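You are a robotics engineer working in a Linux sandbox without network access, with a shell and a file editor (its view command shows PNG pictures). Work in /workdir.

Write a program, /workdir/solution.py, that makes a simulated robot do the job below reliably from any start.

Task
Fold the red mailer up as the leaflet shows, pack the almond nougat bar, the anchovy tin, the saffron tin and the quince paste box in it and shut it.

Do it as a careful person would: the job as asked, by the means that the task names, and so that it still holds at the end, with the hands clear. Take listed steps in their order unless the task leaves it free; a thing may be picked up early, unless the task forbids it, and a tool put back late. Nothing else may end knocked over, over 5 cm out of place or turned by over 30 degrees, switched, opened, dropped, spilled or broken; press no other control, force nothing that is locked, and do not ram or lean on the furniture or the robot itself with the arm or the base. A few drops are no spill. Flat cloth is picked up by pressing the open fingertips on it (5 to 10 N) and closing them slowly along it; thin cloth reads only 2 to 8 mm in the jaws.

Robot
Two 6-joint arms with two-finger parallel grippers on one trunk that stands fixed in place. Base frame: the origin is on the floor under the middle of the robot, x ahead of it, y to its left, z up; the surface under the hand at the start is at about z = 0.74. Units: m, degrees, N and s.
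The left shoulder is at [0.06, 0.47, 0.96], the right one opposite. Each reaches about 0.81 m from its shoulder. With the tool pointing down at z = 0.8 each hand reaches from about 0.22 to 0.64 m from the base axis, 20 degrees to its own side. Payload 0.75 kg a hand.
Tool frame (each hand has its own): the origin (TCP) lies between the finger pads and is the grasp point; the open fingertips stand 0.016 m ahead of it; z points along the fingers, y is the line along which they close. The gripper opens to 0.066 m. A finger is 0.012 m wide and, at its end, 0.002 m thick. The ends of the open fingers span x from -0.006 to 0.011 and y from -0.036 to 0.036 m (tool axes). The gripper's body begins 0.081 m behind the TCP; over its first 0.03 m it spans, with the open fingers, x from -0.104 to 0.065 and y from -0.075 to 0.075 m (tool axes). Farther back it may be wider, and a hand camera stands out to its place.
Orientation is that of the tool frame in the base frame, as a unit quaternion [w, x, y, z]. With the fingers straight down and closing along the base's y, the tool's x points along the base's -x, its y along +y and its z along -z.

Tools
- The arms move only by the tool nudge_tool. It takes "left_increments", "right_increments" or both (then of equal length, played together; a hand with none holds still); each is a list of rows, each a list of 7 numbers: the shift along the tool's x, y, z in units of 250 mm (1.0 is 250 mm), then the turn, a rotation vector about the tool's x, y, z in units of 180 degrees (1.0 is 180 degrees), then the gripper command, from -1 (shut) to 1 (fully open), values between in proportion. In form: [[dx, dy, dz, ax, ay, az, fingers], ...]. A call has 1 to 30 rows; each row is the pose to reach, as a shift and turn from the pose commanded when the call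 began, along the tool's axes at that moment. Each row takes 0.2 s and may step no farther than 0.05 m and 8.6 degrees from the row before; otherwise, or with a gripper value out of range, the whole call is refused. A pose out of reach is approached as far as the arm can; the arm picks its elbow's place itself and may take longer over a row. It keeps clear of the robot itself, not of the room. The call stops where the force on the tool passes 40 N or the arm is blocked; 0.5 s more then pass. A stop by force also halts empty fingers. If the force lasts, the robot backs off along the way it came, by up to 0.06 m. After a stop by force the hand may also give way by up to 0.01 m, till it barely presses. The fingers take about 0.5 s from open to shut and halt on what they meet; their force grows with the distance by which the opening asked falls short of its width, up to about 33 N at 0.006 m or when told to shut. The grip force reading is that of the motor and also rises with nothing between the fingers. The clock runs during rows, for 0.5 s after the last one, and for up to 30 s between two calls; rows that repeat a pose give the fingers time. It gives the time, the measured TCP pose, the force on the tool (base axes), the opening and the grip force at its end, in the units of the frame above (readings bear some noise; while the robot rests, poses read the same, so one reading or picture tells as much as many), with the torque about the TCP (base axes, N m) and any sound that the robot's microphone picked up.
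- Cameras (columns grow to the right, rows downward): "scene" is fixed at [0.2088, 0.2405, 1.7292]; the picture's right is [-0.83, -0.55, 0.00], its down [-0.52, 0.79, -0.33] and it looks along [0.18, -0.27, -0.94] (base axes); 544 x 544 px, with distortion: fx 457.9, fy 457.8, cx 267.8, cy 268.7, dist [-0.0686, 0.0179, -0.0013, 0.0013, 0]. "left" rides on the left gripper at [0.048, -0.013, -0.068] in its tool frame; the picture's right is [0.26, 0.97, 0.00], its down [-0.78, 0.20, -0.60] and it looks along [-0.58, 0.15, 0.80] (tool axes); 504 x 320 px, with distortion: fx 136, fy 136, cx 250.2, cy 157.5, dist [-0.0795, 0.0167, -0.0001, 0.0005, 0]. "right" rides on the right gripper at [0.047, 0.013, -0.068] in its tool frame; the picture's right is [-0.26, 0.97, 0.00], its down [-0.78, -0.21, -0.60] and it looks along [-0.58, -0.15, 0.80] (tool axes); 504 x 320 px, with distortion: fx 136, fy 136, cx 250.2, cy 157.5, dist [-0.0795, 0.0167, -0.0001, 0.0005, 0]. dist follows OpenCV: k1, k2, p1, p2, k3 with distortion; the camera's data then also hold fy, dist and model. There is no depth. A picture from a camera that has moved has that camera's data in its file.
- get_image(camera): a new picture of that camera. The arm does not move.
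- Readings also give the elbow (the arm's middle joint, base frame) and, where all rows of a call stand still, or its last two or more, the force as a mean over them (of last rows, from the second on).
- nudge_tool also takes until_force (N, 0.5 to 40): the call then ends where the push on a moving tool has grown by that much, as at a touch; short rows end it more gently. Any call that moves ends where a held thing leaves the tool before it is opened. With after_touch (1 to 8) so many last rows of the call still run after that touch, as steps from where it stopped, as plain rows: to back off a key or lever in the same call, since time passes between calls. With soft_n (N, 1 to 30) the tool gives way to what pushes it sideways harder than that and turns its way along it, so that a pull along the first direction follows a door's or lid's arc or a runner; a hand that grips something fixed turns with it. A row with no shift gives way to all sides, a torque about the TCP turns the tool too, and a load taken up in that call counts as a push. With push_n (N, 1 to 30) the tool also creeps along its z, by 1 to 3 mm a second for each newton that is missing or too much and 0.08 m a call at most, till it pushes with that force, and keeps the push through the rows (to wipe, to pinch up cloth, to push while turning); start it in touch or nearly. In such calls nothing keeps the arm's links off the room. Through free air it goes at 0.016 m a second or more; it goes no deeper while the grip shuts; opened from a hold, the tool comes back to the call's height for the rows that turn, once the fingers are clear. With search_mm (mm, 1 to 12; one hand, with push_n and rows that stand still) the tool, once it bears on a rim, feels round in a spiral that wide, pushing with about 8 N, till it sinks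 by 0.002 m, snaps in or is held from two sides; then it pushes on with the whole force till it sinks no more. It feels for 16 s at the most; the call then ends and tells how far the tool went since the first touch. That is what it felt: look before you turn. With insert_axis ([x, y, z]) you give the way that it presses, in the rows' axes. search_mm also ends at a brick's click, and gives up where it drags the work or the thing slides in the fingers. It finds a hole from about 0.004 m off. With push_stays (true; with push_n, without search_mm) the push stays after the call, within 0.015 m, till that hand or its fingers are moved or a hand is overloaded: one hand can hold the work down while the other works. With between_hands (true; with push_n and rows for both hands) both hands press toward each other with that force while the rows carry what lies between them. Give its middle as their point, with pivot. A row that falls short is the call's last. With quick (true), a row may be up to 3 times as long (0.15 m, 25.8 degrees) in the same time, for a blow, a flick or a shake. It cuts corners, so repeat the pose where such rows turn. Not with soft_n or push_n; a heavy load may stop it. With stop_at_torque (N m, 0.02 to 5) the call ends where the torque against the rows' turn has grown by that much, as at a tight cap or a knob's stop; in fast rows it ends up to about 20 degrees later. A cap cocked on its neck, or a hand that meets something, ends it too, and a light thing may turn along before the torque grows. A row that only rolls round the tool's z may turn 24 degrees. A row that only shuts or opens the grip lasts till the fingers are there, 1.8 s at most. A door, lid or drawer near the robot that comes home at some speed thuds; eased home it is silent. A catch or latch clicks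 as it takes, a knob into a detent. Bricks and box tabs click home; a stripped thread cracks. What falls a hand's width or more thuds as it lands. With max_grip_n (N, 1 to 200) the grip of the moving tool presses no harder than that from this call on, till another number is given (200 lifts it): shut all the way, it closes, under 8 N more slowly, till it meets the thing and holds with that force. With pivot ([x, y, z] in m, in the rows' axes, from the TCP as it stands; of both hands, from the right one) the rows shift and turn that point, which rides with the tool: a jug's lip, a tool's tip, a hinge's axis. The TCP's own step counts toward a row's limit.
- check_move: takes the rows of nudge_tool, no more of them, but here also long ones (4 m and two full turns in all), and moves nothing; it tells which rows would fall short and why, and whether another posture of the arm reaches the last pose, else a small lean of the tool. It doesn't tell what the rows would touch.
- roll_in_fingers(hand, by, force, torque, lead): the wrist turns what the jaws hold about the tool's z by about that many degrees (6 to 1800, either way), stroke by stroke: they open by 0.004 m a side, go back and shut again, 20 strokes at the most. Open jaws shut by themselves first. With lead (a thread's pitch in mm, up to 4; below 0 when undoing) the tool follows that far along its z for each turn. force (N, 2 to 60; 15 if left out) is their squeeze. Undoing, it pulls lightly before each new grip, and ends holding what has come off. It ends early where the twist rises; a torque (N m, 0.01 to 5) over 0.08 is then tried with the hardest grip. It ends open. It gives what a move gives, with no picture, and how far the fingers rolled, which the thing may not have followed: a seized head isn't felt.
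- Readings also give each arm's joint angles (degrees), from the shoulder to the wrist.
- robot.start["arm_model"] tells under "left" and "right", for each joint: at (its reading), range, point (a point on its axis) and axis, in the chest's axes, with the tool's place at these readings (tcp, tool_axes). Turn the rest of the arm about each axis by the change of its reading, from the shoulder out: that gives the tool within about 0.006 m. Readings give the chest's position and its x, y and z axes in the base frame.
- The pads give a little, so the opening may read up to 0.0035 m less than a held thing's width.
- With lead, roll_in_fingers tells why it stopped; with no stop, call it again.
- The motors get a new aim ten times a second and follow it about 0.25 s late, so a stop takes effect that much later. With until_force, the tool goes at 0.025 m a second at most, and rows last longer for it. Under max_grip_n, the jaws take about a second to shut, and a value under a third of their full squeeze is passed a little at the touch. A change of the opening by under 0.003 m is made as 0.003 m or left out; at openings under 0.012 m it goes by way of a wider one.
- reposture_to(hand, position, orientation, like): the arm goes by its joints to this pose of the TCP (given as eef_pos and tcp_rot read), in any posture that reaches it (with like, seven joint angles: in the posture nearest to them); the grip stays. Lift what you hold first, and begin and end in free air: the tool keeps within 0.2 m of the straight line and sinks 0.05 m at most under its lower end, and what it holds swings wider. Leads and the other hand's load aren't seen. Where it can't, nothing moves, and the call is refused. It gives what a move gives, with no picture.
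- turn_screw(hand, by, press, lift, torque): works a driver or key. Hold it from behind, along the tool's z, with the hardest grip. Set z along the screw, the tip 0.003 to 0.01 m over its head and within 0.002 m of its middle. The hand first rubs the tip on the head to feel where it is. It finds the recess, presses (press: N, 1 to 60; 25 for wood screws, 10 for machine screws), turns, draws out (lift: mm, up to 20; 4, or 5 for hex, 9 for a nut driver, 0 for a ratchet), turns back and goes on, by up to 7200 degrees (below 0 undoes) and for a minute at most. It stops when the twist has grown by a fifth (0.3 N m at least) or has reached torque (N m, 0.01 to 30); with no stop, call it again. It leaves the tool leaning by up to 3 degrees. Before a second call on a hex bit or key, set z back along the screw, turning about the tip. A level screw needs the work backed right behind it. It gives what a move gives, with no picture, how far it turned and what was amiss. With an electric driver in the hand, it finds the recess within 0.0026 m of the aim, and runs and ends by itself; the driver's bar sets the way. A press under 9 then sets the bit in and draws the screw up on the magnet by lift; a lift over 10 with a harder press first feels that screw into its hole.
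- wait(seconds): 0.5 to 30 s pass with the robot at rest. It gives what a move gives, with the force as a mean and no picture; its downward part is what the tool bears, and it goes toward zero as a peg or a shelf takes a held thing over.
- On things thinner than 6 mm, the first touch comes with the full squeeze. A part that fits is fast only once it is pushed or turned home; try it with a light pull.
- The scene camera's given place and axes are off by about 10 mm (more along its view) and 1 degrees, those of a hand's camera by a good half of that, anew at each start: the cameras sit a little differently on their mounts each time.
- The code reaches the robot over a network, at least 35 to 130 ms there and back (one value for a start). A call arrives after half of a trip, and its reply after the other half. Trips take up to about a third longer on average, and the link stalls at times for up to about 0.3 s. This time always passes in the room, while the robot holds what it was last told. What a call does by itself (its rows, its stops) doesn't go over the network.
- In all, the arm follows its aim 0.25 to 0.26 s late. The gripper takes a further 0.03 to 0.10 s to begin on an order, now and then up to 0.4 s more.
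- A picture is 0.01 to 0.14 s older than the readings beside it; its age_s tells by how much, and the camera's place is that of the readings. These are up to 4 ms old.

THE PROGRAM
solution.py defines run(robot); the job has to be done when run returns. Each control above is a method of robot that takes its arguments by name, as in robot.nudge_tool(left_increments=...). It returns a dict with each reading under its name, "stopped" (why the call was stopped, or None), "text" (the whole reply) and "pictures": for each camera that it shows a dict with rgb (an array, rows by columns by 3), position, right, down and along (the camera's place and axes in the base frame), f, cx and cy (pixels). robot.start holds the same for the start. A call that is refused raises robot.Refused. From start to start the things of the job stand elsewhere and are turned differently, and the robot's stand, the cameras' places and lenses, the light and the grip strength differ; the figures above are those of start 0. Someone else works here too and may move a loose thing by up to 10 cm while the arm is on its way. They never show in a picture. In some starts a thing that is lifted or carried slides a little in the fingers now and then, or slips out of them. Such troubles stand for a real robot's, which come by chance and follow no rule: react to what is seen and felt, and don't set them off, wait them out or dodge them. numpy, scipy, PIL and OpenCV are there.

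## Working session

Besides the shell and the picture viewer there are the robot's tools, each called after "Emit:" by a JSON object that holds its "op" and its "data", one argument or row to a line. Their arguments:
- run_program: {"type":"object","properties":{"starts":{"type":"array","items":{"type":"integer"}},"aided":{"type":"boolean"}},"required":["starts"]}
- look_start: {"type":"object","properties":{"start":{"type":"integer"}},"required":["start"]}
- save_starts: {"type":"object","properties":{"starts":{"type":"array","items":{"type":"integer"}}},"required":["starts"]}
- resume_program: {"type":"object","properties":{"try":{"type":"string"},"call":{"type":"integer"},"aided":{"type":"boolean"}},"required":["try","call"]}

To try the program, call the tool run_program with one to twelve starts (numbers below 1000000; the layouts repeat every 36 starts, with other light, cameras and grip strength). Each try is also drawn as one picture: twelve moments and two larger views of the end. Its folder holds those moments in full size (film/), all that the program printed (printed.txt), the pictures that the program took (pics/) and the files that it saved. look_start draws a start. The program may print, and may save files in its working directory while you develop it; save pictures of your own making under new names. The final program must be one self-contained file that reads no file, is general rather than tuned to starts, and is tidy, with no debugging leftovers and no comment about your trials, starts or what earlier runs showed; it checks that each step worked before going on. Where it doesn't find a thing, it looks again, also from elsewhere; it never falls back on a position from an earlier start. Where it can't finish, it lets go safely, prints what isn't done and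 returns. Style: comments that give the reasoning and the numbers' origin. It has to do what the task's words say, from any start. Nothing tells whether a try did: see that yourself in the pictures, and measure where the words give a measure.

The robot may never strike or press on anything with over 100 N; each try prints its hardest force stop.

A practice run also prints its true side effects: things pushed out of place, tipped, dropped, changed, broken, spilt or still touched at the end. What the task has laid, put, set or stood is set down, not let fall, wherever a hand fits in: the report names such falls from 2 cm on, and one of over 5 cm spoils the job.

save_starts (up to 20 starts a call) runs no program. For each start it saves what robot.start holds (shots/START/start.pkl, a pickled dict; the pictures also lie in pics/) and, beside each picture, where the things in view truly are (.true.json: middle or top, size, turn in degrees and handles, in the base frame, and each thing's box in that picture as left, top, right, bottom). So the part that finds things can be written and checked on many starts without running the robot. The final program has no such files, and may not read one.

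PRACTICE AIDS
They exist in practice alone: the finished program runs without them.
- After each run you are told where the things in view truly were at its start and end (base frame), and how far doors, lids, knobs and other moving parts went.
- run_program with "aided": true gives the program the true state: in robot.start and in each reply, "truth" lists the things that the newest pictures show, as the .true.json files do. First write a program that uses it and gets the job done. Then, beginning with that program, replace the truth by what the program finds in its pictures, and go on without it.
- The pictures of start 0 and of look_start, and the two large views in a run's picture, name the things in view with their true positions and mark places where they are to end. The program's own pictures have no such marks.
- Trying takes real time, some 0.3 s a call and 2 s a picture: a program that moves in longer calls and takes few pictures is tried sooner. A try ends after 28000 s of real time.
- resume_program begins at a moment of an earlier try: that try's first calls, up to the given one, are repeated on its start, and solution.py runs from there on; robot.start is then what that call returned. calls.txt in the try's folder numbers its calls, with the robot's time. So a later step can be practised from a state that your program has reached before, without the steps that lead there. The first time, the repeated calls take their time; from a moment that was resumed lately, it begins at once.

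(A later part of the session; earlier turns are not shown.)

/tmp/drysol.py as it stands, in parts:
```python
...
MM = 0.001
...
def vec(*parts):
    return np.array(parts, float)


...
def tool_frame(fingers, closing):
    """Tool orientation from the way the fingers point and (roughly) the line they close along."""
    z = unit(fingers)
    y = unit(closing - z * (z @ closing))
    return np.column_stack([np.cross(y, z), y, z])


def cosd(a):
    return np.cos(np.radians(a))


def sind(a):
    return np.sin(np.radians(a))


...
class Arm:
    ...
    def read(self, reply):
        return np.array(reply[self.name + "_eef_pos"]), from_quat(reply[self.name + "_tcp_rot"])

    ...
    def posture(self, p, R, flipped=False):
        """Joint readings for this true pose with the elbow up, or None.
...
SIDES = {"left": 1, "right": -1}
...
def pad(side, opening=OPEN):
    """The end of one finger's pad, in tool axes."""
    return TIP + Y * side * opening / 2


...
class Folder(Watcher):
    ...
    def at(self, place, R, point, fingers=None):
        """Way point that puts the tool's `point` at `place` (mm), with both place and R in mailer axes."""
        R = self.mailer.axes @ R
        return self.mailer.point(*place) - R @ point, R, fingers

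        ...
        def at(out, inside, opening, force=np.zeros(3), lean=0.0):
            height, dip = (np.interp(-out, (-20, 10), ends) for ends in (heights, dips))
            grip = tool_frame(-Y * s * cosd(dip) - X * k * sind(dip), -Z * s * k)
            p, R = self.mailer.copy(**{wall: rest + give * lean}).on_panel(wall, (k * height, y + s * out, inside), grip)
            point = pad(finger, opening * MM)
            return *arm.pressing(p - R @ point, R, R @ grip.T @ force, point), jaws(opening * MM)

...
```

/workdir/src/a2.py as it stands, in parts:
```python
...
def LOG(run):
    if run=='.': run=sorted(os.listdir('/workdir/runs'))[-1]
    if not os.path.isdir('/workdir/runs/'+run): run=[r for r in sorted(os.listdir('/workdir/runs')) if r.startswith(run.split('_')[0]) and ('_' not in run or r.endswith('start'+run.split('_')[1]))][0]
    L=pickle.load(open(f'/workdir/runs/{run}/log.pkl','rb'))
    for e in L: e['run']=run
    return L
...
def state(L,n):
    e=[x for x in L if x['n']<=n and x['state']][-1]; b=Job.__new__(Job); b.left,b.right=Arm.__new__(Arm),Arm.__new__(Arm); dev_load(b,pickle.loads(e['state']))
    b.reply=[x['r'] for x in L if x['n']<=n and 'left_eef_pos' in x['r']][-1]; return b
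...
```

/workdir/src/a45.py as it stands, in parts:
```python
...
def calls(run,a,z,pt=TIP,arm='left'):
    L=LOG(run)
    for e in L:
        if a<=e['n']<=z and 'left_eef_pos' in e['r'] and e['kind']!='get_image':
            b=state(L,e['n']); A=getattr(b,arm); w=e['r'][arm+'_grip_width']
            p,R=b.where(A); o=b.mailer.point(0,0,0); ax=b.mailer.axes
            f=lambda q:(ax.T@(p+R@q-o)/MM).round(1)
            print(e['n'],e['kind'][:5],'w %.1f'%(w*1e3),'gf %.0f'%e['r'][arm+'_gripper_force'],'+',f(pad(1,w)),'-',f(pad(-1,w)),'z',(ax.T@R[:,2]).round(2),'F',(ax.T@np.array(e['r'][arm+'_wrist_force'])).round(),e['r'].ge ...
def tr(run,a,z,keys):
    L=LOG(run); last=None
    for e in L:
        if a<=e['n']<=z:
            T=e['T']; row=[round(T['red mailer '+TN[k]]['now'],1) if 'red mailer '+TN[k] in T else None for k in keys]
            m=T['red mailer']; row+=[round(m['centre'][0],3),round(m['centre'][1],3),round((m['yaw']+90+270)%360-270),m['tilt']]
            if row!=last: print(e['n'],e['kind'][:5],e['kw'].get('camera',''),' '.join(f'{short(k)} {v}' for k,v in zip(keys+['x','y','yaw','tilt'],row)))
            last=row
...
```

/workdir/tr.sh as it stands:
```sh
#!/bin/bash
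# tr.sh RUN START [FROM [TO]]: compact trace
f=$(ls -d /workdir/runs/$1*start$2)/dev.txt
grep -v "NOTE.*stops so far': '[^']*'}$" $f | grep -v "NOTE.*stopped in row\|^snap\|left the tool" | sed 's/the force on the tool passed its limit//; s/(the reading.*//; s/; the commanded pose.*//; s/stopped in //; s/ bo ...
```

```bash
cd /workdir; python3 - <<'E'
exec(open('/workdir/src/a45.py').read())
K=['lid','back','left wing','right wing']
print(49); tr('045_49',302,314,K); tr('045_49',332,350,K); calls('045_49',338,348); tr('045_49',365,395,K); calls('045_49',383,392)
print(42); tr('045_42',353,420,K)
print(43); tr('045_43',446,470,K)
E
./tr.sh 045 42 340 420 | grep -v "hold_down\|peel"
```

```text
49
302 get_i scene lid -0.4 back 90.7 LW 0.0 RW 0.6 x 0.412 y 0.118 yaw -181 tilt 0
303 repos  lid -0.4 back 90.6 LW 0.0 RW 0.6 x 0.412 y 0.118 yaw -181 tilt 0
306 nudge  lid -0.2 back 90.6 LW -1.5 RW 100.7 x 0.414 y 0.119 yaw -182 tilt 2
307 nudge  lid 2.4 back 90.6 LW -2.1 RW 160.5 x 0.412 y 0.118 yaw -181 tilt 1
308 wait  lid 2.4 back 90.6 LW -2.1 RW 160.5 x 0.413 y 0.118 yaw -181 tilt 1
309 nudge  lid 0.2 back 90.6 LW -1.4 RW 103.8 x 0.413 y 0.118 yaw -181 tilt 0
310 nudge  lid 0.2 back 90.6 LW -1.4 RW 90.7 x 0.413 y 0.118 yaw -181 tilt 0
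311 nudge  lid 0.2 back 90.3 LW -1.4 RW 90.7 x 0.413 y 0.118 yaw -181 tilt 0
332 get_i scene lid 0.0 back 90.3 LW -1.4 RW 90.6 x 0.349 y 0.055 yaw -5 tilt 0
342 nudge  lid 5.8 back 91.3 LW 14.6 RW 90.5 x 0.332 y 0.064 yaw 4 tilt 1
343 nudge  lid 2.7 back 91.3 LW 8.7 RW 90.5 x 0.329 y 0.065 yaw 6 tilt 0
344 wait  lid 2.7 back 91.2 LW 8.7 RW 90.5 x 0.329 y 0.065 yaw 6 tilt 0
345 nudge  lid 2.1 back 91.1 LW 6.8 RW 90.5 x 0.326 y 0.067 yaw 7 tilt 0
346 nudge  lid 1.5 back 91.1 LW 6.5 RW 90.5 x 0.325 y 0.067 yaw 8 tilt 0
347 nudge  lid 1.5 back 90.7 LW 6.5 RW 90.5 x 0.325 y 0.067 yaw 8 tilt 0
348 nudge  lid 1.5 back 90.6 LW 6.5 RW 90.5 x 0.325 y 0.067 yaw 8 tilt 0
338 nudge w 66.0 gf 0 + [ -2.6 181.5 145.5] - [-67.8 172.6 140.4] z [ 0.13 -0.43 -0.89] F [-0. -1.  2.]  
339 repos w 66.0 gf 0 + [121.9 189.2 167.7] - [ 55.9 189.3 165.4] z [ 0.01 -0.97 -0.25] F [-10.  -2.   3.]  
340 nudge w 20.2 gf 0 + [ 99.  189.4 166.9] - [ 78.8 189.6 166.3] z [ 0.   -0.97 -0.26] F [-5.  0.  1.]  
341 nudge w 20.2 gf 0 + [ 98.4 123.7  94.4] - [ 78.2 123.8  94. ] z [-0.   -0.97 -0.26] F [-7.  1.  4.]  
342 nudge w 46.1 gf 0 + [ 73.7  90.7 101.5] - [ 27.6  90.5 100.3] z [ 0.01 -0.97 -0.26] F [ 1.  5. -5.]  
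343 nudge w 9.4 gf 0 + [ 55.4  69.5 102.4] - [ 46.   69.4 102.1] z [ 0.01 -0.97 -0.26] F [ 8. -2. -5.]  
344 wait w 9.4 gf 0 + [ 55.5  69.6 102.4] - [ 46.1  69.5 102.2] z [ 0.01 -0.97 -0.26] F [ 6. -1. -4.]  
345 nudge w 31.1 gf 0 + [ 58.6  87.6 100. ] - [27.6 87.6 99.2] z [ 0.01 -0.97 -0.26] F [ 8. -3. -8.]  
346 nudge w 44.0 gf 0 + [ 69.3 162.4  94.6] - [ 25.3 162.4  93.8] z [ 0.01 -0.97 -0.26] F [ 8. -1. -8.]  
347 nudge w 66.0 gf 0 + [-45.8 193.6 148.5] - [ 12.7 216.4 127.9] z [ 0.1 -0.8 -0.6] F [ 9. -0. -5.]  
348 nudge w 66.0 gf 0 + [-61.7 210.1 139.8] - [  3.6 219.1 142.7] z [ 0.13 -0.76 -0.64] F [ 9. -1. -4.]  
365 get_i scene lid 0.5 back 90.4 LW 6.5 RW 90.5 x 0.347 y 0.058 yaw -4 tilt 0
376 nudge  lid 3.3 back 91.3 LW 6.5 RW 90.5 x 0.346 y 0.058 yaw -4 tilt 0
378 nudge  lid 1.1 back 91.3 LW 6.5 RW 90.5 x 0.346 y 0.058 yaw -4 tilt 0
380 nudge  lid 1.1 back 90.7 LW 6.5 RW 90.5 x 0.346 y 0.058 yaw -4 tilt 0
384 nudge  lid 1.1 back 90.6 LW 6.5 RW 90.5 x 0.346 y 0.058 yaw -4 tilt 0
387 nudge  lid 1.9 back 90.6 LW 93.4 RW 90.5 x 0.345 y 0.059 yaw -4 tilt 1
388 nudge  lid 1.2 back 90.6 LW 157.9 RW 90.5 x 0.346 y 0.058 yaw -4 tilt 1
389 wait  lid 1.2 back 90.6 LW 157.9 RW 90.5 x 0.346 y 0.058 yaw -4 tilt 0
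390 nudge  lid 0.8 back 90.6 LW 99.8 RW 90.4 x 0.346 y 0.058 yaw -4 tilt 0
391 nudge  lid 0.8 back 90.6 LW 89.3 RW 90.4 x 0.346 y 0.058 yaw -4 tilt 0
392 nudge  lid 0.8 back 90.4 LW 89.3 RW 90.4 x 0.346 y 0.058 yaw -4 tilt 0
384 nudge w 20.2 gf 0 + [ 83.4 190.9 165.7] - [ 65.  193.1 157.7] z [ 0.02 -0.95 -0.31] F [-9. -0.  3.]  
385 nudge w 20.2 gf 0 + [ 95.6 191.4 163.4] - [ 75.5 191.4 162.4] z [ 0.01 -0.97 -0.26] F [-9. -1.  2.]  
386 nudge w 20.2 gf 0 + [ 95.  124.6  96.7] - [ 74.8 124.8  95.7] z [ 0.01 -0.97 -0.26] F [-7.  1.  4.]  
387 nudge w 46.1 gf 0 + [69.5 88.9 99.1] - [23.4 89.1 96.9] z [ 0.01 -0.97 -0.26] F [ 1.  5. -7.]  
388 nudge w 9.4 gf 2 + [ 56.7  73.  101.8] - [ 47.3  72.9 101.2] z [ 0.02 -0.97 -0.26] F [ 5.  1. -2.]  
389 wait w 9.4 gf 2 + [ 56.7  73.1 101.7] - [ 47.3  73.  101.2] z [ 0.03 -0.97 -0.26] F [ 4.  1. -2.]  
390 nudge w 31.5 gf 0 + [58.1 86.6 99.9] - [26.6 86.7 98.3] z [ 0.01 -0.97 -0.25] F [ 8. -4. -7.]  
391 nudge w 44.4 gf 0 + [ 68.3 163.4  96.4] - [ 23.9 163.2  94.2] z [ 0.02 -0.97 -0.26] F [ 6. -2. -6.]  
392 nudge w 66.0 gf 0 + [-40.9 195.3 148.1] - [ 18.  216.9 127.5] z [ 0.09 -0.8  -0.59] F [ 7. -1. -5.]  
42
353 get_i scene lid 1.0 back 90.7 LW -1.3 RW 80.7 x 0.416 y 0.183 yaw -182 tilt 0
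354 nudge  lid 1.0 back 90.6 LW -1.3 RW 80.7 x 0.416 y 0.183 yaw -182 tilt 0
362 nudge  lid 0.6 back 90.6 LW -1.3 RW 80.7 x 0.413 y 0.183 yaw -182 tilt 1
363 nudge  lid 0.6 back 90.6 LW -1.3 RW 80.7 x 0.412 y 0.179 yaw -70 tilt 1
364 nudge  lid 0.6 back 90.6 LW -1.3 RW 80.7 x 0.346 y 0.154 yaw -5 tilt 1
365 nudge  lid 0.4 back 90.5 LW -1.3 RW 80.7 x 0.346 y 0.154 yaw -6 tilt 0
366 nudge  lid 0.4 back 90.5 LW -1.3 RW 80.6 x 0.346 y 0.154 yaw -6 tilt 0
375 nudge  lid 0.4 back 90.5 LW -1.3 RW 82.6 x 0.348 y 0.156 yaw -5 tilt 0
376 nudge  lid 0.4 back 90.5 LW -1.3 RW 80.7 x 0.349 y 0.158 yaw -5 tilt 0
379 nudge  lid 0.4 back 90.5 LW -1.3 RW 80.7 x 0.348 y 0.158 yaw -5 tilt 0
380 nudge  lid 2.2 back 91.0 LW 2.1 RW 80.6 x 0.324 y 0.171 yaw 9 tilt 2
381 nudge  lid 2.7 back 90.9 LW 8.7 RW 80.6 x 0.331 y 0.168 yaw 5 tilt 3
383 nudge  lid 1.6 back 91.0 LW 1.5 RW 80.6 x 0.326 y 0.171 yaw 8 tilt 3
384 nudge  lid 1.6 back 91.0 LW 1.4 RW 80.6 x 0.323 y 0.172 yaw 10 tilt 3
385 nudge  lid 1.5 back 90.7 LW 1.4 RW 80.6 x 0.322 y 0.172 yaw 9 tilt 2
386 nudge  lid 1.5 back 90.6 LW 1.4 RW 80.6 x 0.322 y 0.172 yaw 9 tilt 2
389 nudge  lid 0.7 back 90.6 LW 1.4 RW 80.6 x 0.322 y 0.172 yaw 9 tilt 0
400 nudge  lid 0.6 back 90.6 LW 1.4 RW 80.6 x 0.323 y 0.172 yaw 9 tilt 0
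401 nudge  lid 0.6 back 90.6 LW 1.4 RW 80.6 x 0.345 y 0.159 yaw -5 tilt 1
402 nudge  lid 0.5 back 90.6 LW 1.4 RW 80.6 x 0.344 y 0.159 yaw -5 tilt 0
411 nudge  lid 0.5 back 90.6 LW 1.4 RW 81.3 x 0.345 y 0.16 yaw -5 tilt 0
412 nudge  lid 0.5 back 90.6 LW 1.4 RW 80.7 x 0.346 y 0.162 yaw -5 tilt 0
416 nudge  lid 2.1 back 90.9 LW 2.2 RW 80.6 x 0.322 y 0.175 yaw 9 tilt 1
417 nudge  lid 3.6 back 90.9 LW 10.1 RW 80.6 x 0.329 y 0.173 yaw 5 tilt 1
419 nudge  lid 1.8 back 90.9 LW 1.6 RW 80.6 x 0.323 y 0.176 yaw 8 tilt 1
420 nudge  lid 1.8 back 90.9 LW 1.4 RW 80.6 x 0.319 y 0.177 yaw 10 tilt 0
43
446 get_i scene lid -0.3 back 89.4 LW 0.0 RW 0.2 x 0.424 y 0.096 yaw -183 tilt 0
447 repos  lid -0.3 back 89.5 LW 0.0 RW 0.2 x 0.424 y 0.096 yaw -183 tilt 0
450 nudge  lid 3.6 back 91.2 LW 0.0 RW 7.6 x 0.443 y 0.104 yaw -194 tilt 0
451 nudge  lid 1.6 back 91.0 LW 0.0 RW 6.6 x 0.443 y 0.104 yaw -194 tilt 0
452 wait  lid 1.6 back 91.0 LW 0.0 RW 6.9 x 0.443 y 0.104 yaw -194 tilt 0
453 nudge  lid 2.5 back 91.1 LW 0.0 RW 5.2 x 0.446 y 0.105 yaw -196 tilt 0
454 nudge  lid 2.5 back 91.1 LW 0.0 RW 5.1 x 0.449 y 0.106 yaw -197 tilt 0
455 nudge  lid 1.4 back 90.7 LW 0.0 RW 5.1 x 0.449 y 0.106 yaw -197 tilt 0
459 nudge  lid 1.4 back 90.6 LW 0.0 RW 5.1 x 0.448 y 0.106 yaw -197 tilt 0
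470 nudge  lid 0.1 back 90.6 LW 0.0 RW 3.2 x 0.446 y 0.109 yaw -196 tilt 22
  #340 survey 0.414 0.184 -182 err 2 6 1 ag 0.74 RBE 90/90, RR 80/81
#340 fold_in right wing t=756
  #353 survey 0.416 0.183 -182 err 2 5 0 ag 0.77 RW 81/82
#353 fold_in left wing t=786
 >353 drag [0.415, 0.183, -171.688] [0.415, 0.183, -5.0] [0.35, 0.16, -5.0] 
  #360 drag 0.416 0.183 -182 err 3 4 0 ag 0.69 RFE 90/90, RI 99/100
  #370 survey 0.346 0.154 -6 err 4 4 1 ag 0.64 
  #388 survey 0.322 0.172 9 TILT 2 err 3 5 1 ag 0.71 
  #394 survey 0.322 0.172 9 err 4 5 1 ag 0.75 
#394 fold_in left wing t=878
 >394 drag [0.35, 0.16, -5.0] 
  #398 drag 0.322 0.172 9 err 4 5 1 ag 0.47 
  #406 survey 0.344 0.159 -5 err 4 4 1 ag 0.62 
```

```bash
cd /workdir; cat pv.py; python3 pv.py 045_49 -o 349 350 394 395
```

```text
#!/usr/bin/env python3
"""pv.py RUN[_START] [-o] calls... [RUN2_START calls...] -> v/a.png; -o overlays the model of the next state"""
exec(open('/workdir/src/a2.py').read())
ims=[]; ov='-o' in sys.argv; L=None
for i,a in enumerate(x for x in sys.argv[1:] if x!='-o'):
    if i==0 or '_' in a: L=LOG(a); tag=a; continue
    e=[x for x in L if x['n']==int(a)][0]
    for c,p in PICS(e).items():
        im=p['rgb'].copy(); v=View(p)
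        if ov:
            v=views(L,e['n'])[0]; nxt=[x['n'] for x in L if x['n']>=e['n'] and x['state']]; k=e['n']
            while k+1<=L[-1]['n'] and [x for x in L if x['n']==k+1][0]['kind']=='get_image': k+=1
            im=overlay(v,state(L,k).mailer,1)
        if c=='scene':
            m=e['T'].get('red mailer'); u=v.project(np.array(m['centre'])+vec(0.03,0,.03)) if m else vec(272,272)
            x=int(np.clip(u[0]-126,0,544-252)); y=int(np.clip(u[1]-80,0,544-160)); im=cv2.resize(im[y:y+160,x:x+252],None,fx=2,fy=2,interpolation=cv2.INTER_CUBIC)
        cv2.putText(im,f"{tag} {e['n']} {c}",(4,16),0,0.55,(255,255,0),2); ims.append(im)
sv('a',grid(ims,3 if len(ims) not in(2,4) else 2) if len(ims)>1 else ims[0])
```

View /workdir/v/a.png

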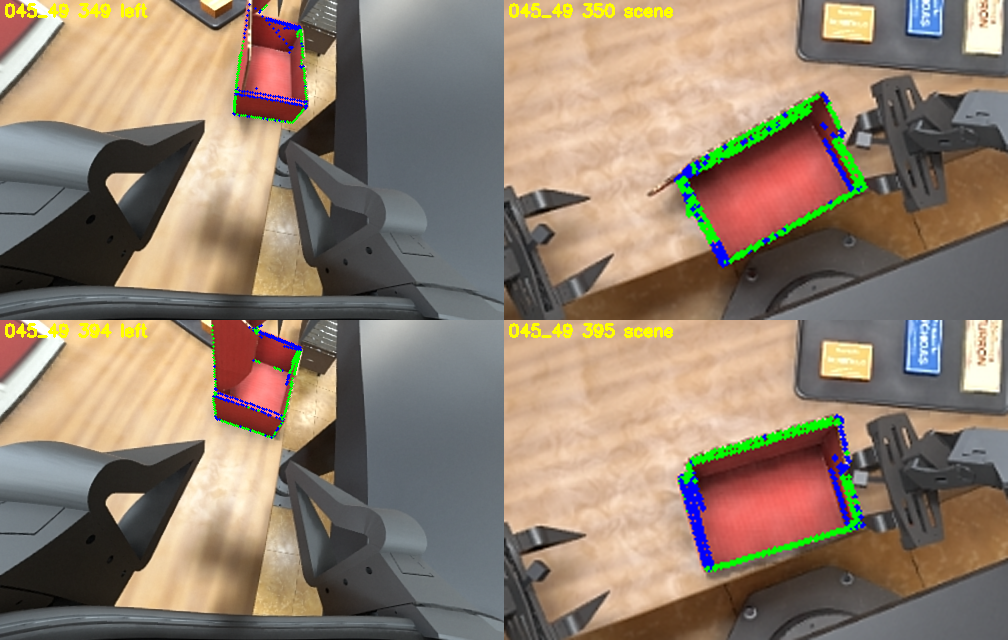

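```bash
cd /workdir; python3 pv.py 045_49 -o 212 213 215 167 179 421 422 424 291
```

```text
(no output)
```

View /workdir/v/a.png

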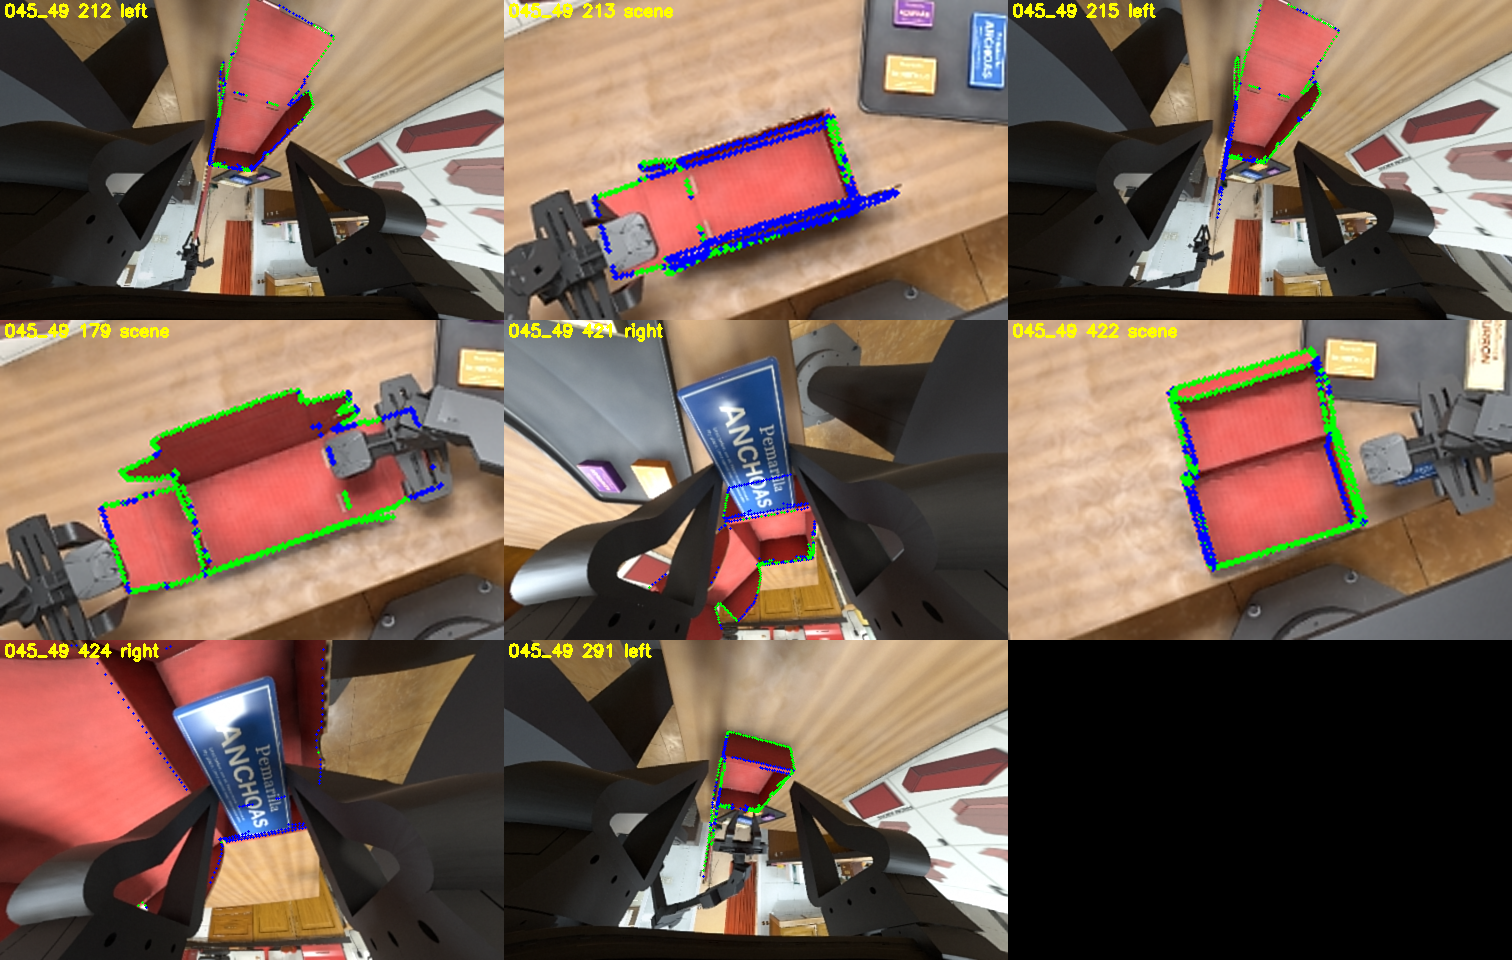

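```bash
cd /workdir; python3 - <<'E'
exec(open('/workdir/src/a45.py').read())
L=LOG('045_38'); b=state(L,147); arm=b.left
for side,places in (('left',[(.412,.17,-8),(.412,.17,2),(.412,.26,-8),(.412,.26,2)]),('right',[(.415,.10,-182),(.415,.19,-182)])):
  s=SIDES[side]
  for pl in places:
    b.mailer.place=vec(*pl)
    for clos in ((-Y,Y) if s>0 else (-Y,)):
        out=[]
        for tilt,y,z,w in((50,190,57,66),(50,148,12,12),(25,148,8,12),(0,145,3,12),(-15,145,3,12)):
            R=tool_frame(-Y*s*sind(tilt)-Z*cosd(tilt),clos); f=s if clos[1]<0 else -s
            p,R,_=b.at(vec(-16,s*y,z),R,pad(f,w*MM)); q=arm.posture(p,R)
            out.append('None' if q is None else str(np.degrees(q[[3,4,5]]).round().astype(int).tolist()))
        print(side,pl,clos[1],*out)
E
cat dry.py | head -80; cat dryall.sh
```

```text
left (0.412, 0.17, -8) -1.0 [53, 68, 122] [61, 62, 120] [40, 44, 147] [0, 41, -167] [-19, 50, -146]
left (0.412, 0.17, -8) 1.0 [53, 69, -57] [61, 62, -59] [39, 44, -32] [0, 42, 13] [-19, 50, 34]
left (0.412, 0.17, 2) -1.0 [63, 60, 116] [74, 55, 113] [49, 36, 148] [0, 38, -155] [-17, 50, -135]
left (0.412, 0.17, 2) 1.0 [62, 61, -63] [73, 55, -66] [48, 36, -32] [0, 39, 24] [-16, 51, 44]
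left (0.412, 0.26, -8) -1.0 [43, 76, 121] [50, 68, 118] [35, 48, 138] None [-23, 43, -153]
left (0.412, 0.26, -8) 1.0 [43, 77, -59] [50, 69, -61] [35, 49, -42] [0, 38, 0] [-23, 43, 26]
left (0.412, 0.26, 2) -1.0 [50, 68, 116] [60, 61, 113] [43, 41, 138] [0, 35, -169] [-21, 43, -143]
left (0.412, 0.26, 2) 1.0 [50, 68, -63] [59, 61, -66] [42, 41, -41] [0, 35, 11] [-21, 44, 36]
right (0.415, 0.1, -182) -1.0 [64, 61, -53] [72, 55, -54] [41, 41, -18] [0, 48, 26] [-14, 61, 41]
right (0.415, 0.19, -182) -1.0 [54, 68, -56] [63, 61, -58] [40, 44, -30] [0, 43, 15] [-18, 53, 35]
#!/usr/bin/env python3
"""dry.py [-g|-w] START...: run the p/*.py program on a kinematic stand-in (catches reach errors and typos); -g prints all clearances, -w only the worrying ones"""
import sys,pickle,json,os,glob,types,numpy as np
S=types.ModuleType('S'); src=''.join(open(f).read() for f in sorted(glob.glob('/workdir/p/*.py'))); open('/tmp/drysol.py','w').write(src); exec(compile(src,'/tmp/drysol.py','exec'),S.__dict__)
W='-w' in sys.argv; G='-g' in sys.argv or W; args=[a for a in sys.argv[1:] if a[0]!='-']
S.pickle=pickle; S.short=lambda n:''.join(w[0] for w in n.split()).upper() if ' ' in n else n
exec(open('/workdir/src/col.py').read(),S.__dict__)
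TRAYS=pickle.load(open('/workdir/src/trays.pkl','rb'))
class Fake:
    class Refused(Exception): pass
    def __init__(s,n):
        s.start=pickle.load(open(f'/workdir/shots/{n}/start.pkl','rb')); s.T=T={}; s.n=n
        for c in('scene','left','right'):
            for t in json.load(open(f'/workdir/shots/{n}/pics/000_{c}.true.json'))['things']: T[t['name']]=t
        s.things={k:S.Thing(k,S.vec(*v[:2],.744 if k!='tray' else .74),v[2],1.) for k,v in TRAYS[n].items()}
        s.r=dict(s.start); s.r['stopped']=None; s.r['text']=''; s.r['heard']='click'; s.A={h:S.Arm(s.start,h) for h in('left','right')}; s.t=0; s.worst={}; s.calls=0; s.pics=0
    def put(s,h,p,R,q=None,f=1):
        a=s.A[h]; q=a.solve(p,R,a.aim if q is None else q); a.aim=q; a.commanded=(p,R); a.fingers=f
        s.r=dict(s.r); s.r[h+'_eef_pos']=list(p); s.r[h+'_tcp_rot']=S.to_quat(R); s.r[h+'_joint angles']=list(np.insert(np.degrees(q),2,0)); s.r['time']=s.t
        if G and p[2]<1.05 and s.b.mailer:
            for w in S.gaps(s.b.mailer,p,R,f,hand=1 if h=='left' else -1,limit=5).split():
                k,v=w.split(':'); s.worst[k]=min(s.worst.get(k,99),int(v))
            if p[2]<.86 and S.minx(p,R,f)<.19: s.worst['minx']=min(s.worst.get('minx',9),S.minx(p,R,f))
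            if abs(q[4])<.12: s.worst['J5']=min(s.worst.get('J5',99),round(abs(np.degrees(q[4]))))
            if q[2]<.47: s.worst['J3']=min(s.worst.get('J3',99),round(np.degrees(q[2])))
            o=s.A['left' if h=='right' else 'right']; P=lambda p,R,f,k:np.vstack(list(S.parts(f,k).values()))[::7]*S.MM@R.T+p
            if np.linalg.norm(o.commanded[0]-p)<.35:
                from scipy.spatial import cKDTree
                d=cKDTree(P(p,R,f,1 if h=='left' else -1)).query(P(*o.commanded,o.fingers,1 if h!='left' else -1))[0].min()*1e3
                if d<25: s.worst['hands']=min(s.worst.get('hands',99),round(d))
    def tell(s,h):
        fr=sys._getframe(); names=[]; trav=False
        while fr: 
            if fr.f_code.co_filename.endswith('drysol.py'):
                trav|=fr.f_code.co_name=='travel'
                if fr.f_code.co_name not in('g','go','play','run','main','travel','take_over','<lambda>','work'): names.append(f'{fr.f_code.co_name}:{fr.f_lineno}')
            fr=fr.f_back
        w={k:v for k,v in s.worst.items() if not(k[0]=='f' and 'table' in k and not trav)}
        if W and not trav: w={k:v for k,v in w.items() if k[:2] not in('f+','f-') and (k in('minx','J5','J3','hands') or v<-1)}
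        if W and (sys._getframe(2).f_code.co_name=='play') and any('drag' in x or 'open_lid' in x or 'let_up' in x or 'press' in x for x in names[:2]) and not trav: w={k:v for k,v in w.items() if '/' not in k or 'table' in k}
        if G and (w or not W): print(' ','T' if trav else ' ',names[:2][::-1],h,np.degrees(s.A[h.strip('*')].aim).round().astype(int).tolist(),' '.join(f'{k}:{v}' for k,v in w.items()))
        s.worst={}
    def nudge_tool(s,**k):
        s.calls+=1
        for h in s.A:
            rows=k.get(h+'_increments')
            if rows:
                p,R=s.A[h].commanded; assert len(rows)<=30
                for r in rows: r=np.array(r); s.put(h,p+R@r[:3]*.25,R@S.rotation(r[3:6]*np.pi),f=r[6])
                n=len(rows); s.r[h+'_grip_width']=max(.002,.033*(r[6]+1)); s.tell(h)
        s.t+=.2*n+.6; return s.r
    def reposture_to(s,hand,position,orientation,like=None):
        s.t+=2; s.calls+=1; s.put(hand,np.array(position),S.from_quat(orientation),np.radians(like)[S.JOINTS],s.A[hand].fingers); s.tell('*'+hand); return s.r
    def get_image(s,camera): s.pics+=1; return dict(pictures={camera:s.start['pictures'][camera]})
    def wait(s,seconds): s.t+=seconds; return s.r
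def search(name,views,middle,half,taken=()):
    t=f.things[name]
    return S.Thing(name,t.foot if half>.1 else middle,t.yaw if half>.1 else sys._getframe(1).f_locals.get('thing',sys._getframe(1).f_locals.get('spot')).yaw,1.)
S.search_plane=search; S.refine=lambda t,v:t; S.Job.check_grip=lambda b,a,t:None
S.Job.view=lambda b,arm=None:setattr(f,'pics',f.pics+1)
def look(b,arms,*a,**k): b.agreement=1; f.pics+=len(arms)
S.Job.look=look
def traced(name):
    g=getattr(S.Job,name)
    def h(b,*a,**k):
        if name in('drag','slide'): f.extra.append(name+str(a[-1].round(2).tolist() if name=='drag' else a[0][:3]))
        if '-g' in sys.argv: print(name,a)
        return g(b,*a,**k)
    setattr(S.Job,name,h)
for k in('drag','slide','crease','fold_wall','roll_flap','pack','open_lid','shut_lid','recover'): traced(k)
_pg=S.Job.plan
def plan(b,t):
    r=_pg(b,t)
    if r and sys._getframe(1).f_code.co_name=='pack': f.extra.append(f"{t.name[:3]}:{r[0].name[0]}{np.degrees(np.arccos(-r[1][1][2,2])):.0f}/{t.yaw-r[2](t.name).yaw:.0f}")
    return r
S.Job.plan=plan
os.chdir('/tmp')
for n in args:
    f=Fake(int(n)); m=f.T['red mailer']; f.extra=[]
    S.Job.settle_in=lambda b:(setattr(f,'b',b),setattr(b,"mailer",S.Mailer(*m["centre"][:2],m["yaw"]+90)),b.park(b.left,b.right))
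cd /workdir; (python3 dry.py $1 $(seq 0 17) > /tmp/d1.txt 2>&1 & python3 dry.py $1 $(seq 18 35) > /tmp/d2.txt 2>&1; wait); cat /tmp/d1.txt /tmp/d2.txt | sed 's/The mailer is folded, packed and shut./OK/; s/drag\[0.42, 0.1[0-9]*, -182.0\]//; s/calls [0-9]* pics [0-9]*//' | paste -sd' ' | sed 's/start /\n/g' | cut -c1-${2:-240}
```

```bash
cd /workdir; python3 - <<'E'
exec(open('/workdir/src/a45.py').read())
for s in (36,41,49,43,42,46,38,45):
    L=LOG(f'045_{s}'); last={}; out=[]
    for e in L:
        for k,t in e['T'].items():
            if k.startswith('red mailer '): continue
            c=np.r_[t['centre'][:2],t.get('yaw',0)/500]
            if k in last and np.linalg.norm(c-last[k])>.012 and (k!='red mailer' or e['n']<62): out.append(f"{e['n']} {k} {np.round((c-last[k])*[1e3,1e3,500])}")
            last[k]=c
    print(s,out)
E
./tr.sh 045 43 0 130 | head -40; ls runs/045_start43; cat runs/045_start43/printed.txt | head
```

```text
36 []
41 []
49 ['419 anchovy tin [-155.   80.  -69.]', '423 anchovy tin [ 17. 191.   0.]', '425 anchovy tin [ 138. -273.   69.]', '463 anchovy tin [-153.   80.  -70.]', '467 anchovy tin [ 23. 193.   0.]', '469 anchovy tin [ 132. -275.   70.]']
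43 []
42 []
46 []
38 []
45 []
#0 settle_in t=0
  calibrated (15, np.float64(0.38))
  #72  0.253 0.152 -1 err -4 2 0 ag 0.00 
#72 look_over_table tray t=144
  #79 tray 0.87 at 0.316 -0.216 0 err 1 -2 -1 z [0.74, 0.753] tilt 0
  #79 almond 0.87 at 0.216 -0.211 92 err -1 4 1 
  #79 anchovy 0.79 at 0.292 -0.212 92 err -3 2 1 
  #79 quince 0.94 at 0.392 -0.166 0 err -2 4 -1 
  #79 saffron 0.73 at 0.394 -0.252 0 err -2 2 -1 
#79 raise_wall back t=154
 >79 drag [0.32, 0.17, 0.0] 
  #82 drag 0.253 0.152 -1 err -5 1 0 ag 0.76 
  #91 survey 0.310 0.156 1 err -4 3 0 ag 0.95 
  #95 hold_down 0.310 0.156 1 err -4 2 -0 ag 0.82 
 >97 lift_ear back 
  #100 peel 0.310 0.156 1 err -2 2 0 ag 0.83 
  #109 lift_ear 0.308 0.156 1 err -2 2 1 ag 0.74 LBE 26/26
 >109 fold_wall back [0.42, 0.17, -17.0] 
  #127 survey 0.428 0.162 -16 err -5 2 1 ag 0.91 back 86/86, LBE 4/3
#127 raise_wall front t=274
calls.txt
dev.txt
film
film.png
log.pkl
pics
pics.bin
printed.txt
solution.py
folding the right wing in: the left hand can't reach [0.51  0.083 0.864]
folding the right wing in: the left hand can't reach [0.516 0.09  0.886]
folding the right wing in: the left hand can't reach [0.517 0.09  0.886]
Not done: ['folding the right wing in']
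```

```bash
cd /workdir; grep -n "no way" -B6 -A8 runs/045_start42/dev.txt | cut -c1-260 | grep -v "stops so far" | head -30; cat runs/045_start42/printed.txt | head -3 | cut -c1-400; python3 - <<'E'
exec(open('/workdir/src/a45.py').read())
L=LOG('045_42')
for e in L:
    if 100<=e['n']<=135 and e['kind'] in('reposture_to',) or 109<=e['n']<=112: print(e['n'],e['kind'],e['r'].get('left_joint angles'),e['r'].get('left_eef_pos'),np.round(e['kw'].get('like',[0])))
L=LOG('045_43')
for e in L:
    if 458<=e['n']<=472 and 'left_eef_pos' in e['r']: print(e['n'],e['kind'],e['r'].get('left_joint angles'),e['r'].get('left_eef_pos'),e['r']['right_eef_pos'],e['T']['red mailer']['tilt'])
E
./tr.sh 045 43 455 480
```

```text
21-#91 raise_wall front t=203
22-  #95 hold_down box 0.420 0.268 -15 err 4 5 0 ag 0.81 RBE -9/-10
23- >97 lift_ear front 
24-  #101 peel box 0.419 0.267 -15 err 3 6 0 ag 0.63 
25-  #110 lift_ear box 0.418 0.266 -15 err 2 7 1 ag 0.80 LFE 28/28
26- >110 fold_wall front [0.41, 0.278, -5.0] 
27:  FAILED 111 Refused('it found no way there; nothing moved') ['raise_wall:1641', 'fold_wall:1133', 'travel:267', 'take_over:230', 'call:67', '_answer:53']
28-#111 recover t=242
29-  #120 survey box 0.417 0.265 -15 err 2 6 1 ag 0.93 
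30-#120 raise_wall front t=262
31-  #124 hold_down box 0.417 0.265 -15 err 3 6 1 ag 0.76 
32- >126 fold_wall front [0.41, 0.278, -5.0] 
33-  #144 survey box 0.414 0.273 -3 err 3 5 1 ag 0.84 front 87/88, back 81/81, LFE 4/2
34-#144 fold_in left back ear t=335
35-  #148 hold_down box 0.414 0.273 -3 err 3 5 1 ag 0.77 RFE -10/-3
raising the front wall: it found no way there; nothing moved
Not done: ['folding the left wing in']
109 nudge_tool [-2.6, 13.2, 0.0, 121.3, 24.0, 54.0, -32.0] [0.3837, 0.4188, 0.8409] [0]
110 get_image None None [0]
111 nudge_tool [-10.9, 5.5, 0.0, 108.9, 19.2, 74.8, -31.6] [0.3996, 0.4706, 0.9415] [0]
112 nudge_tool [-25.0, 11.7, 0.0, 104.7, 32.2, 89.7, 103.0] [0.3894, 0.5061, 0.9565] [0]
128 reposture_to [-22.6, 8.1, 0.0, 119.5, -140.9, -72.9, -42.0] [0.3784, 0.4723, 0.9126] [ -23.    9.    0.  119. -141.  -73.  -42.]
459 nudge_tool [-3.3, 12.8, 0.0, 124.8, -114.7, -62.0, -133.0] [0.4046, 0.3294, 0.8991] [0.449, -0.0045, 0.8387] 0
460 nudge_tool [-3.3, 12.8, 0.0, 124.8, -114.7, -62.0, -133.0] [0.4046, 0.3294, 0.8991] [0.447, -0.0311, 0.9557] 0
461 nudge_tool [-3.3, 12.7, 0.0, 124.8, -114.7, -62.0, -133.0] [0.4045, 0.3296, 0.8993] [0.2997, -0.4182, 1.0014] 0
462 reposture_to [16.8, 24.7, 0.0, 80.5, 3.4, 74.7, -90.4] [0.5062, 0.3235, 0.9298] [0.2992, -0.4189, 1.0012] 0
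463 nudge_tool [16.7, 24.7, 0.0, 80.5, 3.4, 74.5, -90.4] [0.5071, 0.3236, 0.9301] [0.2991, -0.419, 1.0011] 0
464 nudge_tool [39.7, 61.0, 0.0, 22.3, 4.4, 96.2, -67.1] [0.5048, 0.0808, 0.889] [0.2989, -0.4192, 1.001] 0
466 nudge_tool [39.7, 63.3, 0.0, 19.9, 4.4, 97.3, -67.1] [0.505, 0.0809, 0.8782] [0.2987, -0.4193, 1.0009] 0
467 nudge_tool [39.7, 63.3, 0.0, 19.9, 4.4, 97.3, -67.1] [0.5049, 0.0809, 0.8783] [0.2983, -0.4193, 1.001] 0
468 nudge_tool [39.7, 63.2, 0.0, 19.9, 4.4, 97.3, -67.1] [0.5049, 0.081, 0.8785] [0.2982, -0.4194, 1.0009] 0
469 nudge_tool [39.7, 63.2, 0.0, 20.0, 4.4, 97.3, -67.1] [0.5049, 0.0809, 0.8787] [0.2999, -0.4191, 1.0025] 0
470 nudge_tool [15.9, 8.4, 0.0, 116.3, 37.2, 45.5, -94.5] [0.4211, 0.2779, 0.9043] [0.3004, -0.4189, 1.003] 22
  #458 survey 0.449 0.106 -197 err -5 1 0 ag 0.77 back 91/90, RW 5/7
#458 fold_in right wing t=988
 >458 drag [0.415, 0.1, -182.0] 
  #465 drag 0.448 0.106 -197 err 12 -8 -1 ag 0.58 RFE 90/90, RI 98/100
  FAILED 465 Failed("the left hand can't reach [0.51  0.083 0.864]") ['fold_in:1645', 'bring_to:1626', 'drag:1061', 'go:250']
#465 recover t=1006
  #472 survey 0.446 0.109 -196 TILT 22 err -10 6 0 ag 0.31 lid 0/-28, tuck -0/8, RW 3/-1, RO 90/90
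  #475 survey 0.460 0.105 -196 err -3 1 1 ag 0.85 
#475 fold_in right wing t=1019
 >475 drag [0.415, 0.1, -182.0] 
  FAILED 476 Failed("the left hand can't reach [0.516 0.09  0.886]") ['fold_in:1645', 'bring_to:1626', 'drag:1054', 'go:250']
#476 recover t=1023
```

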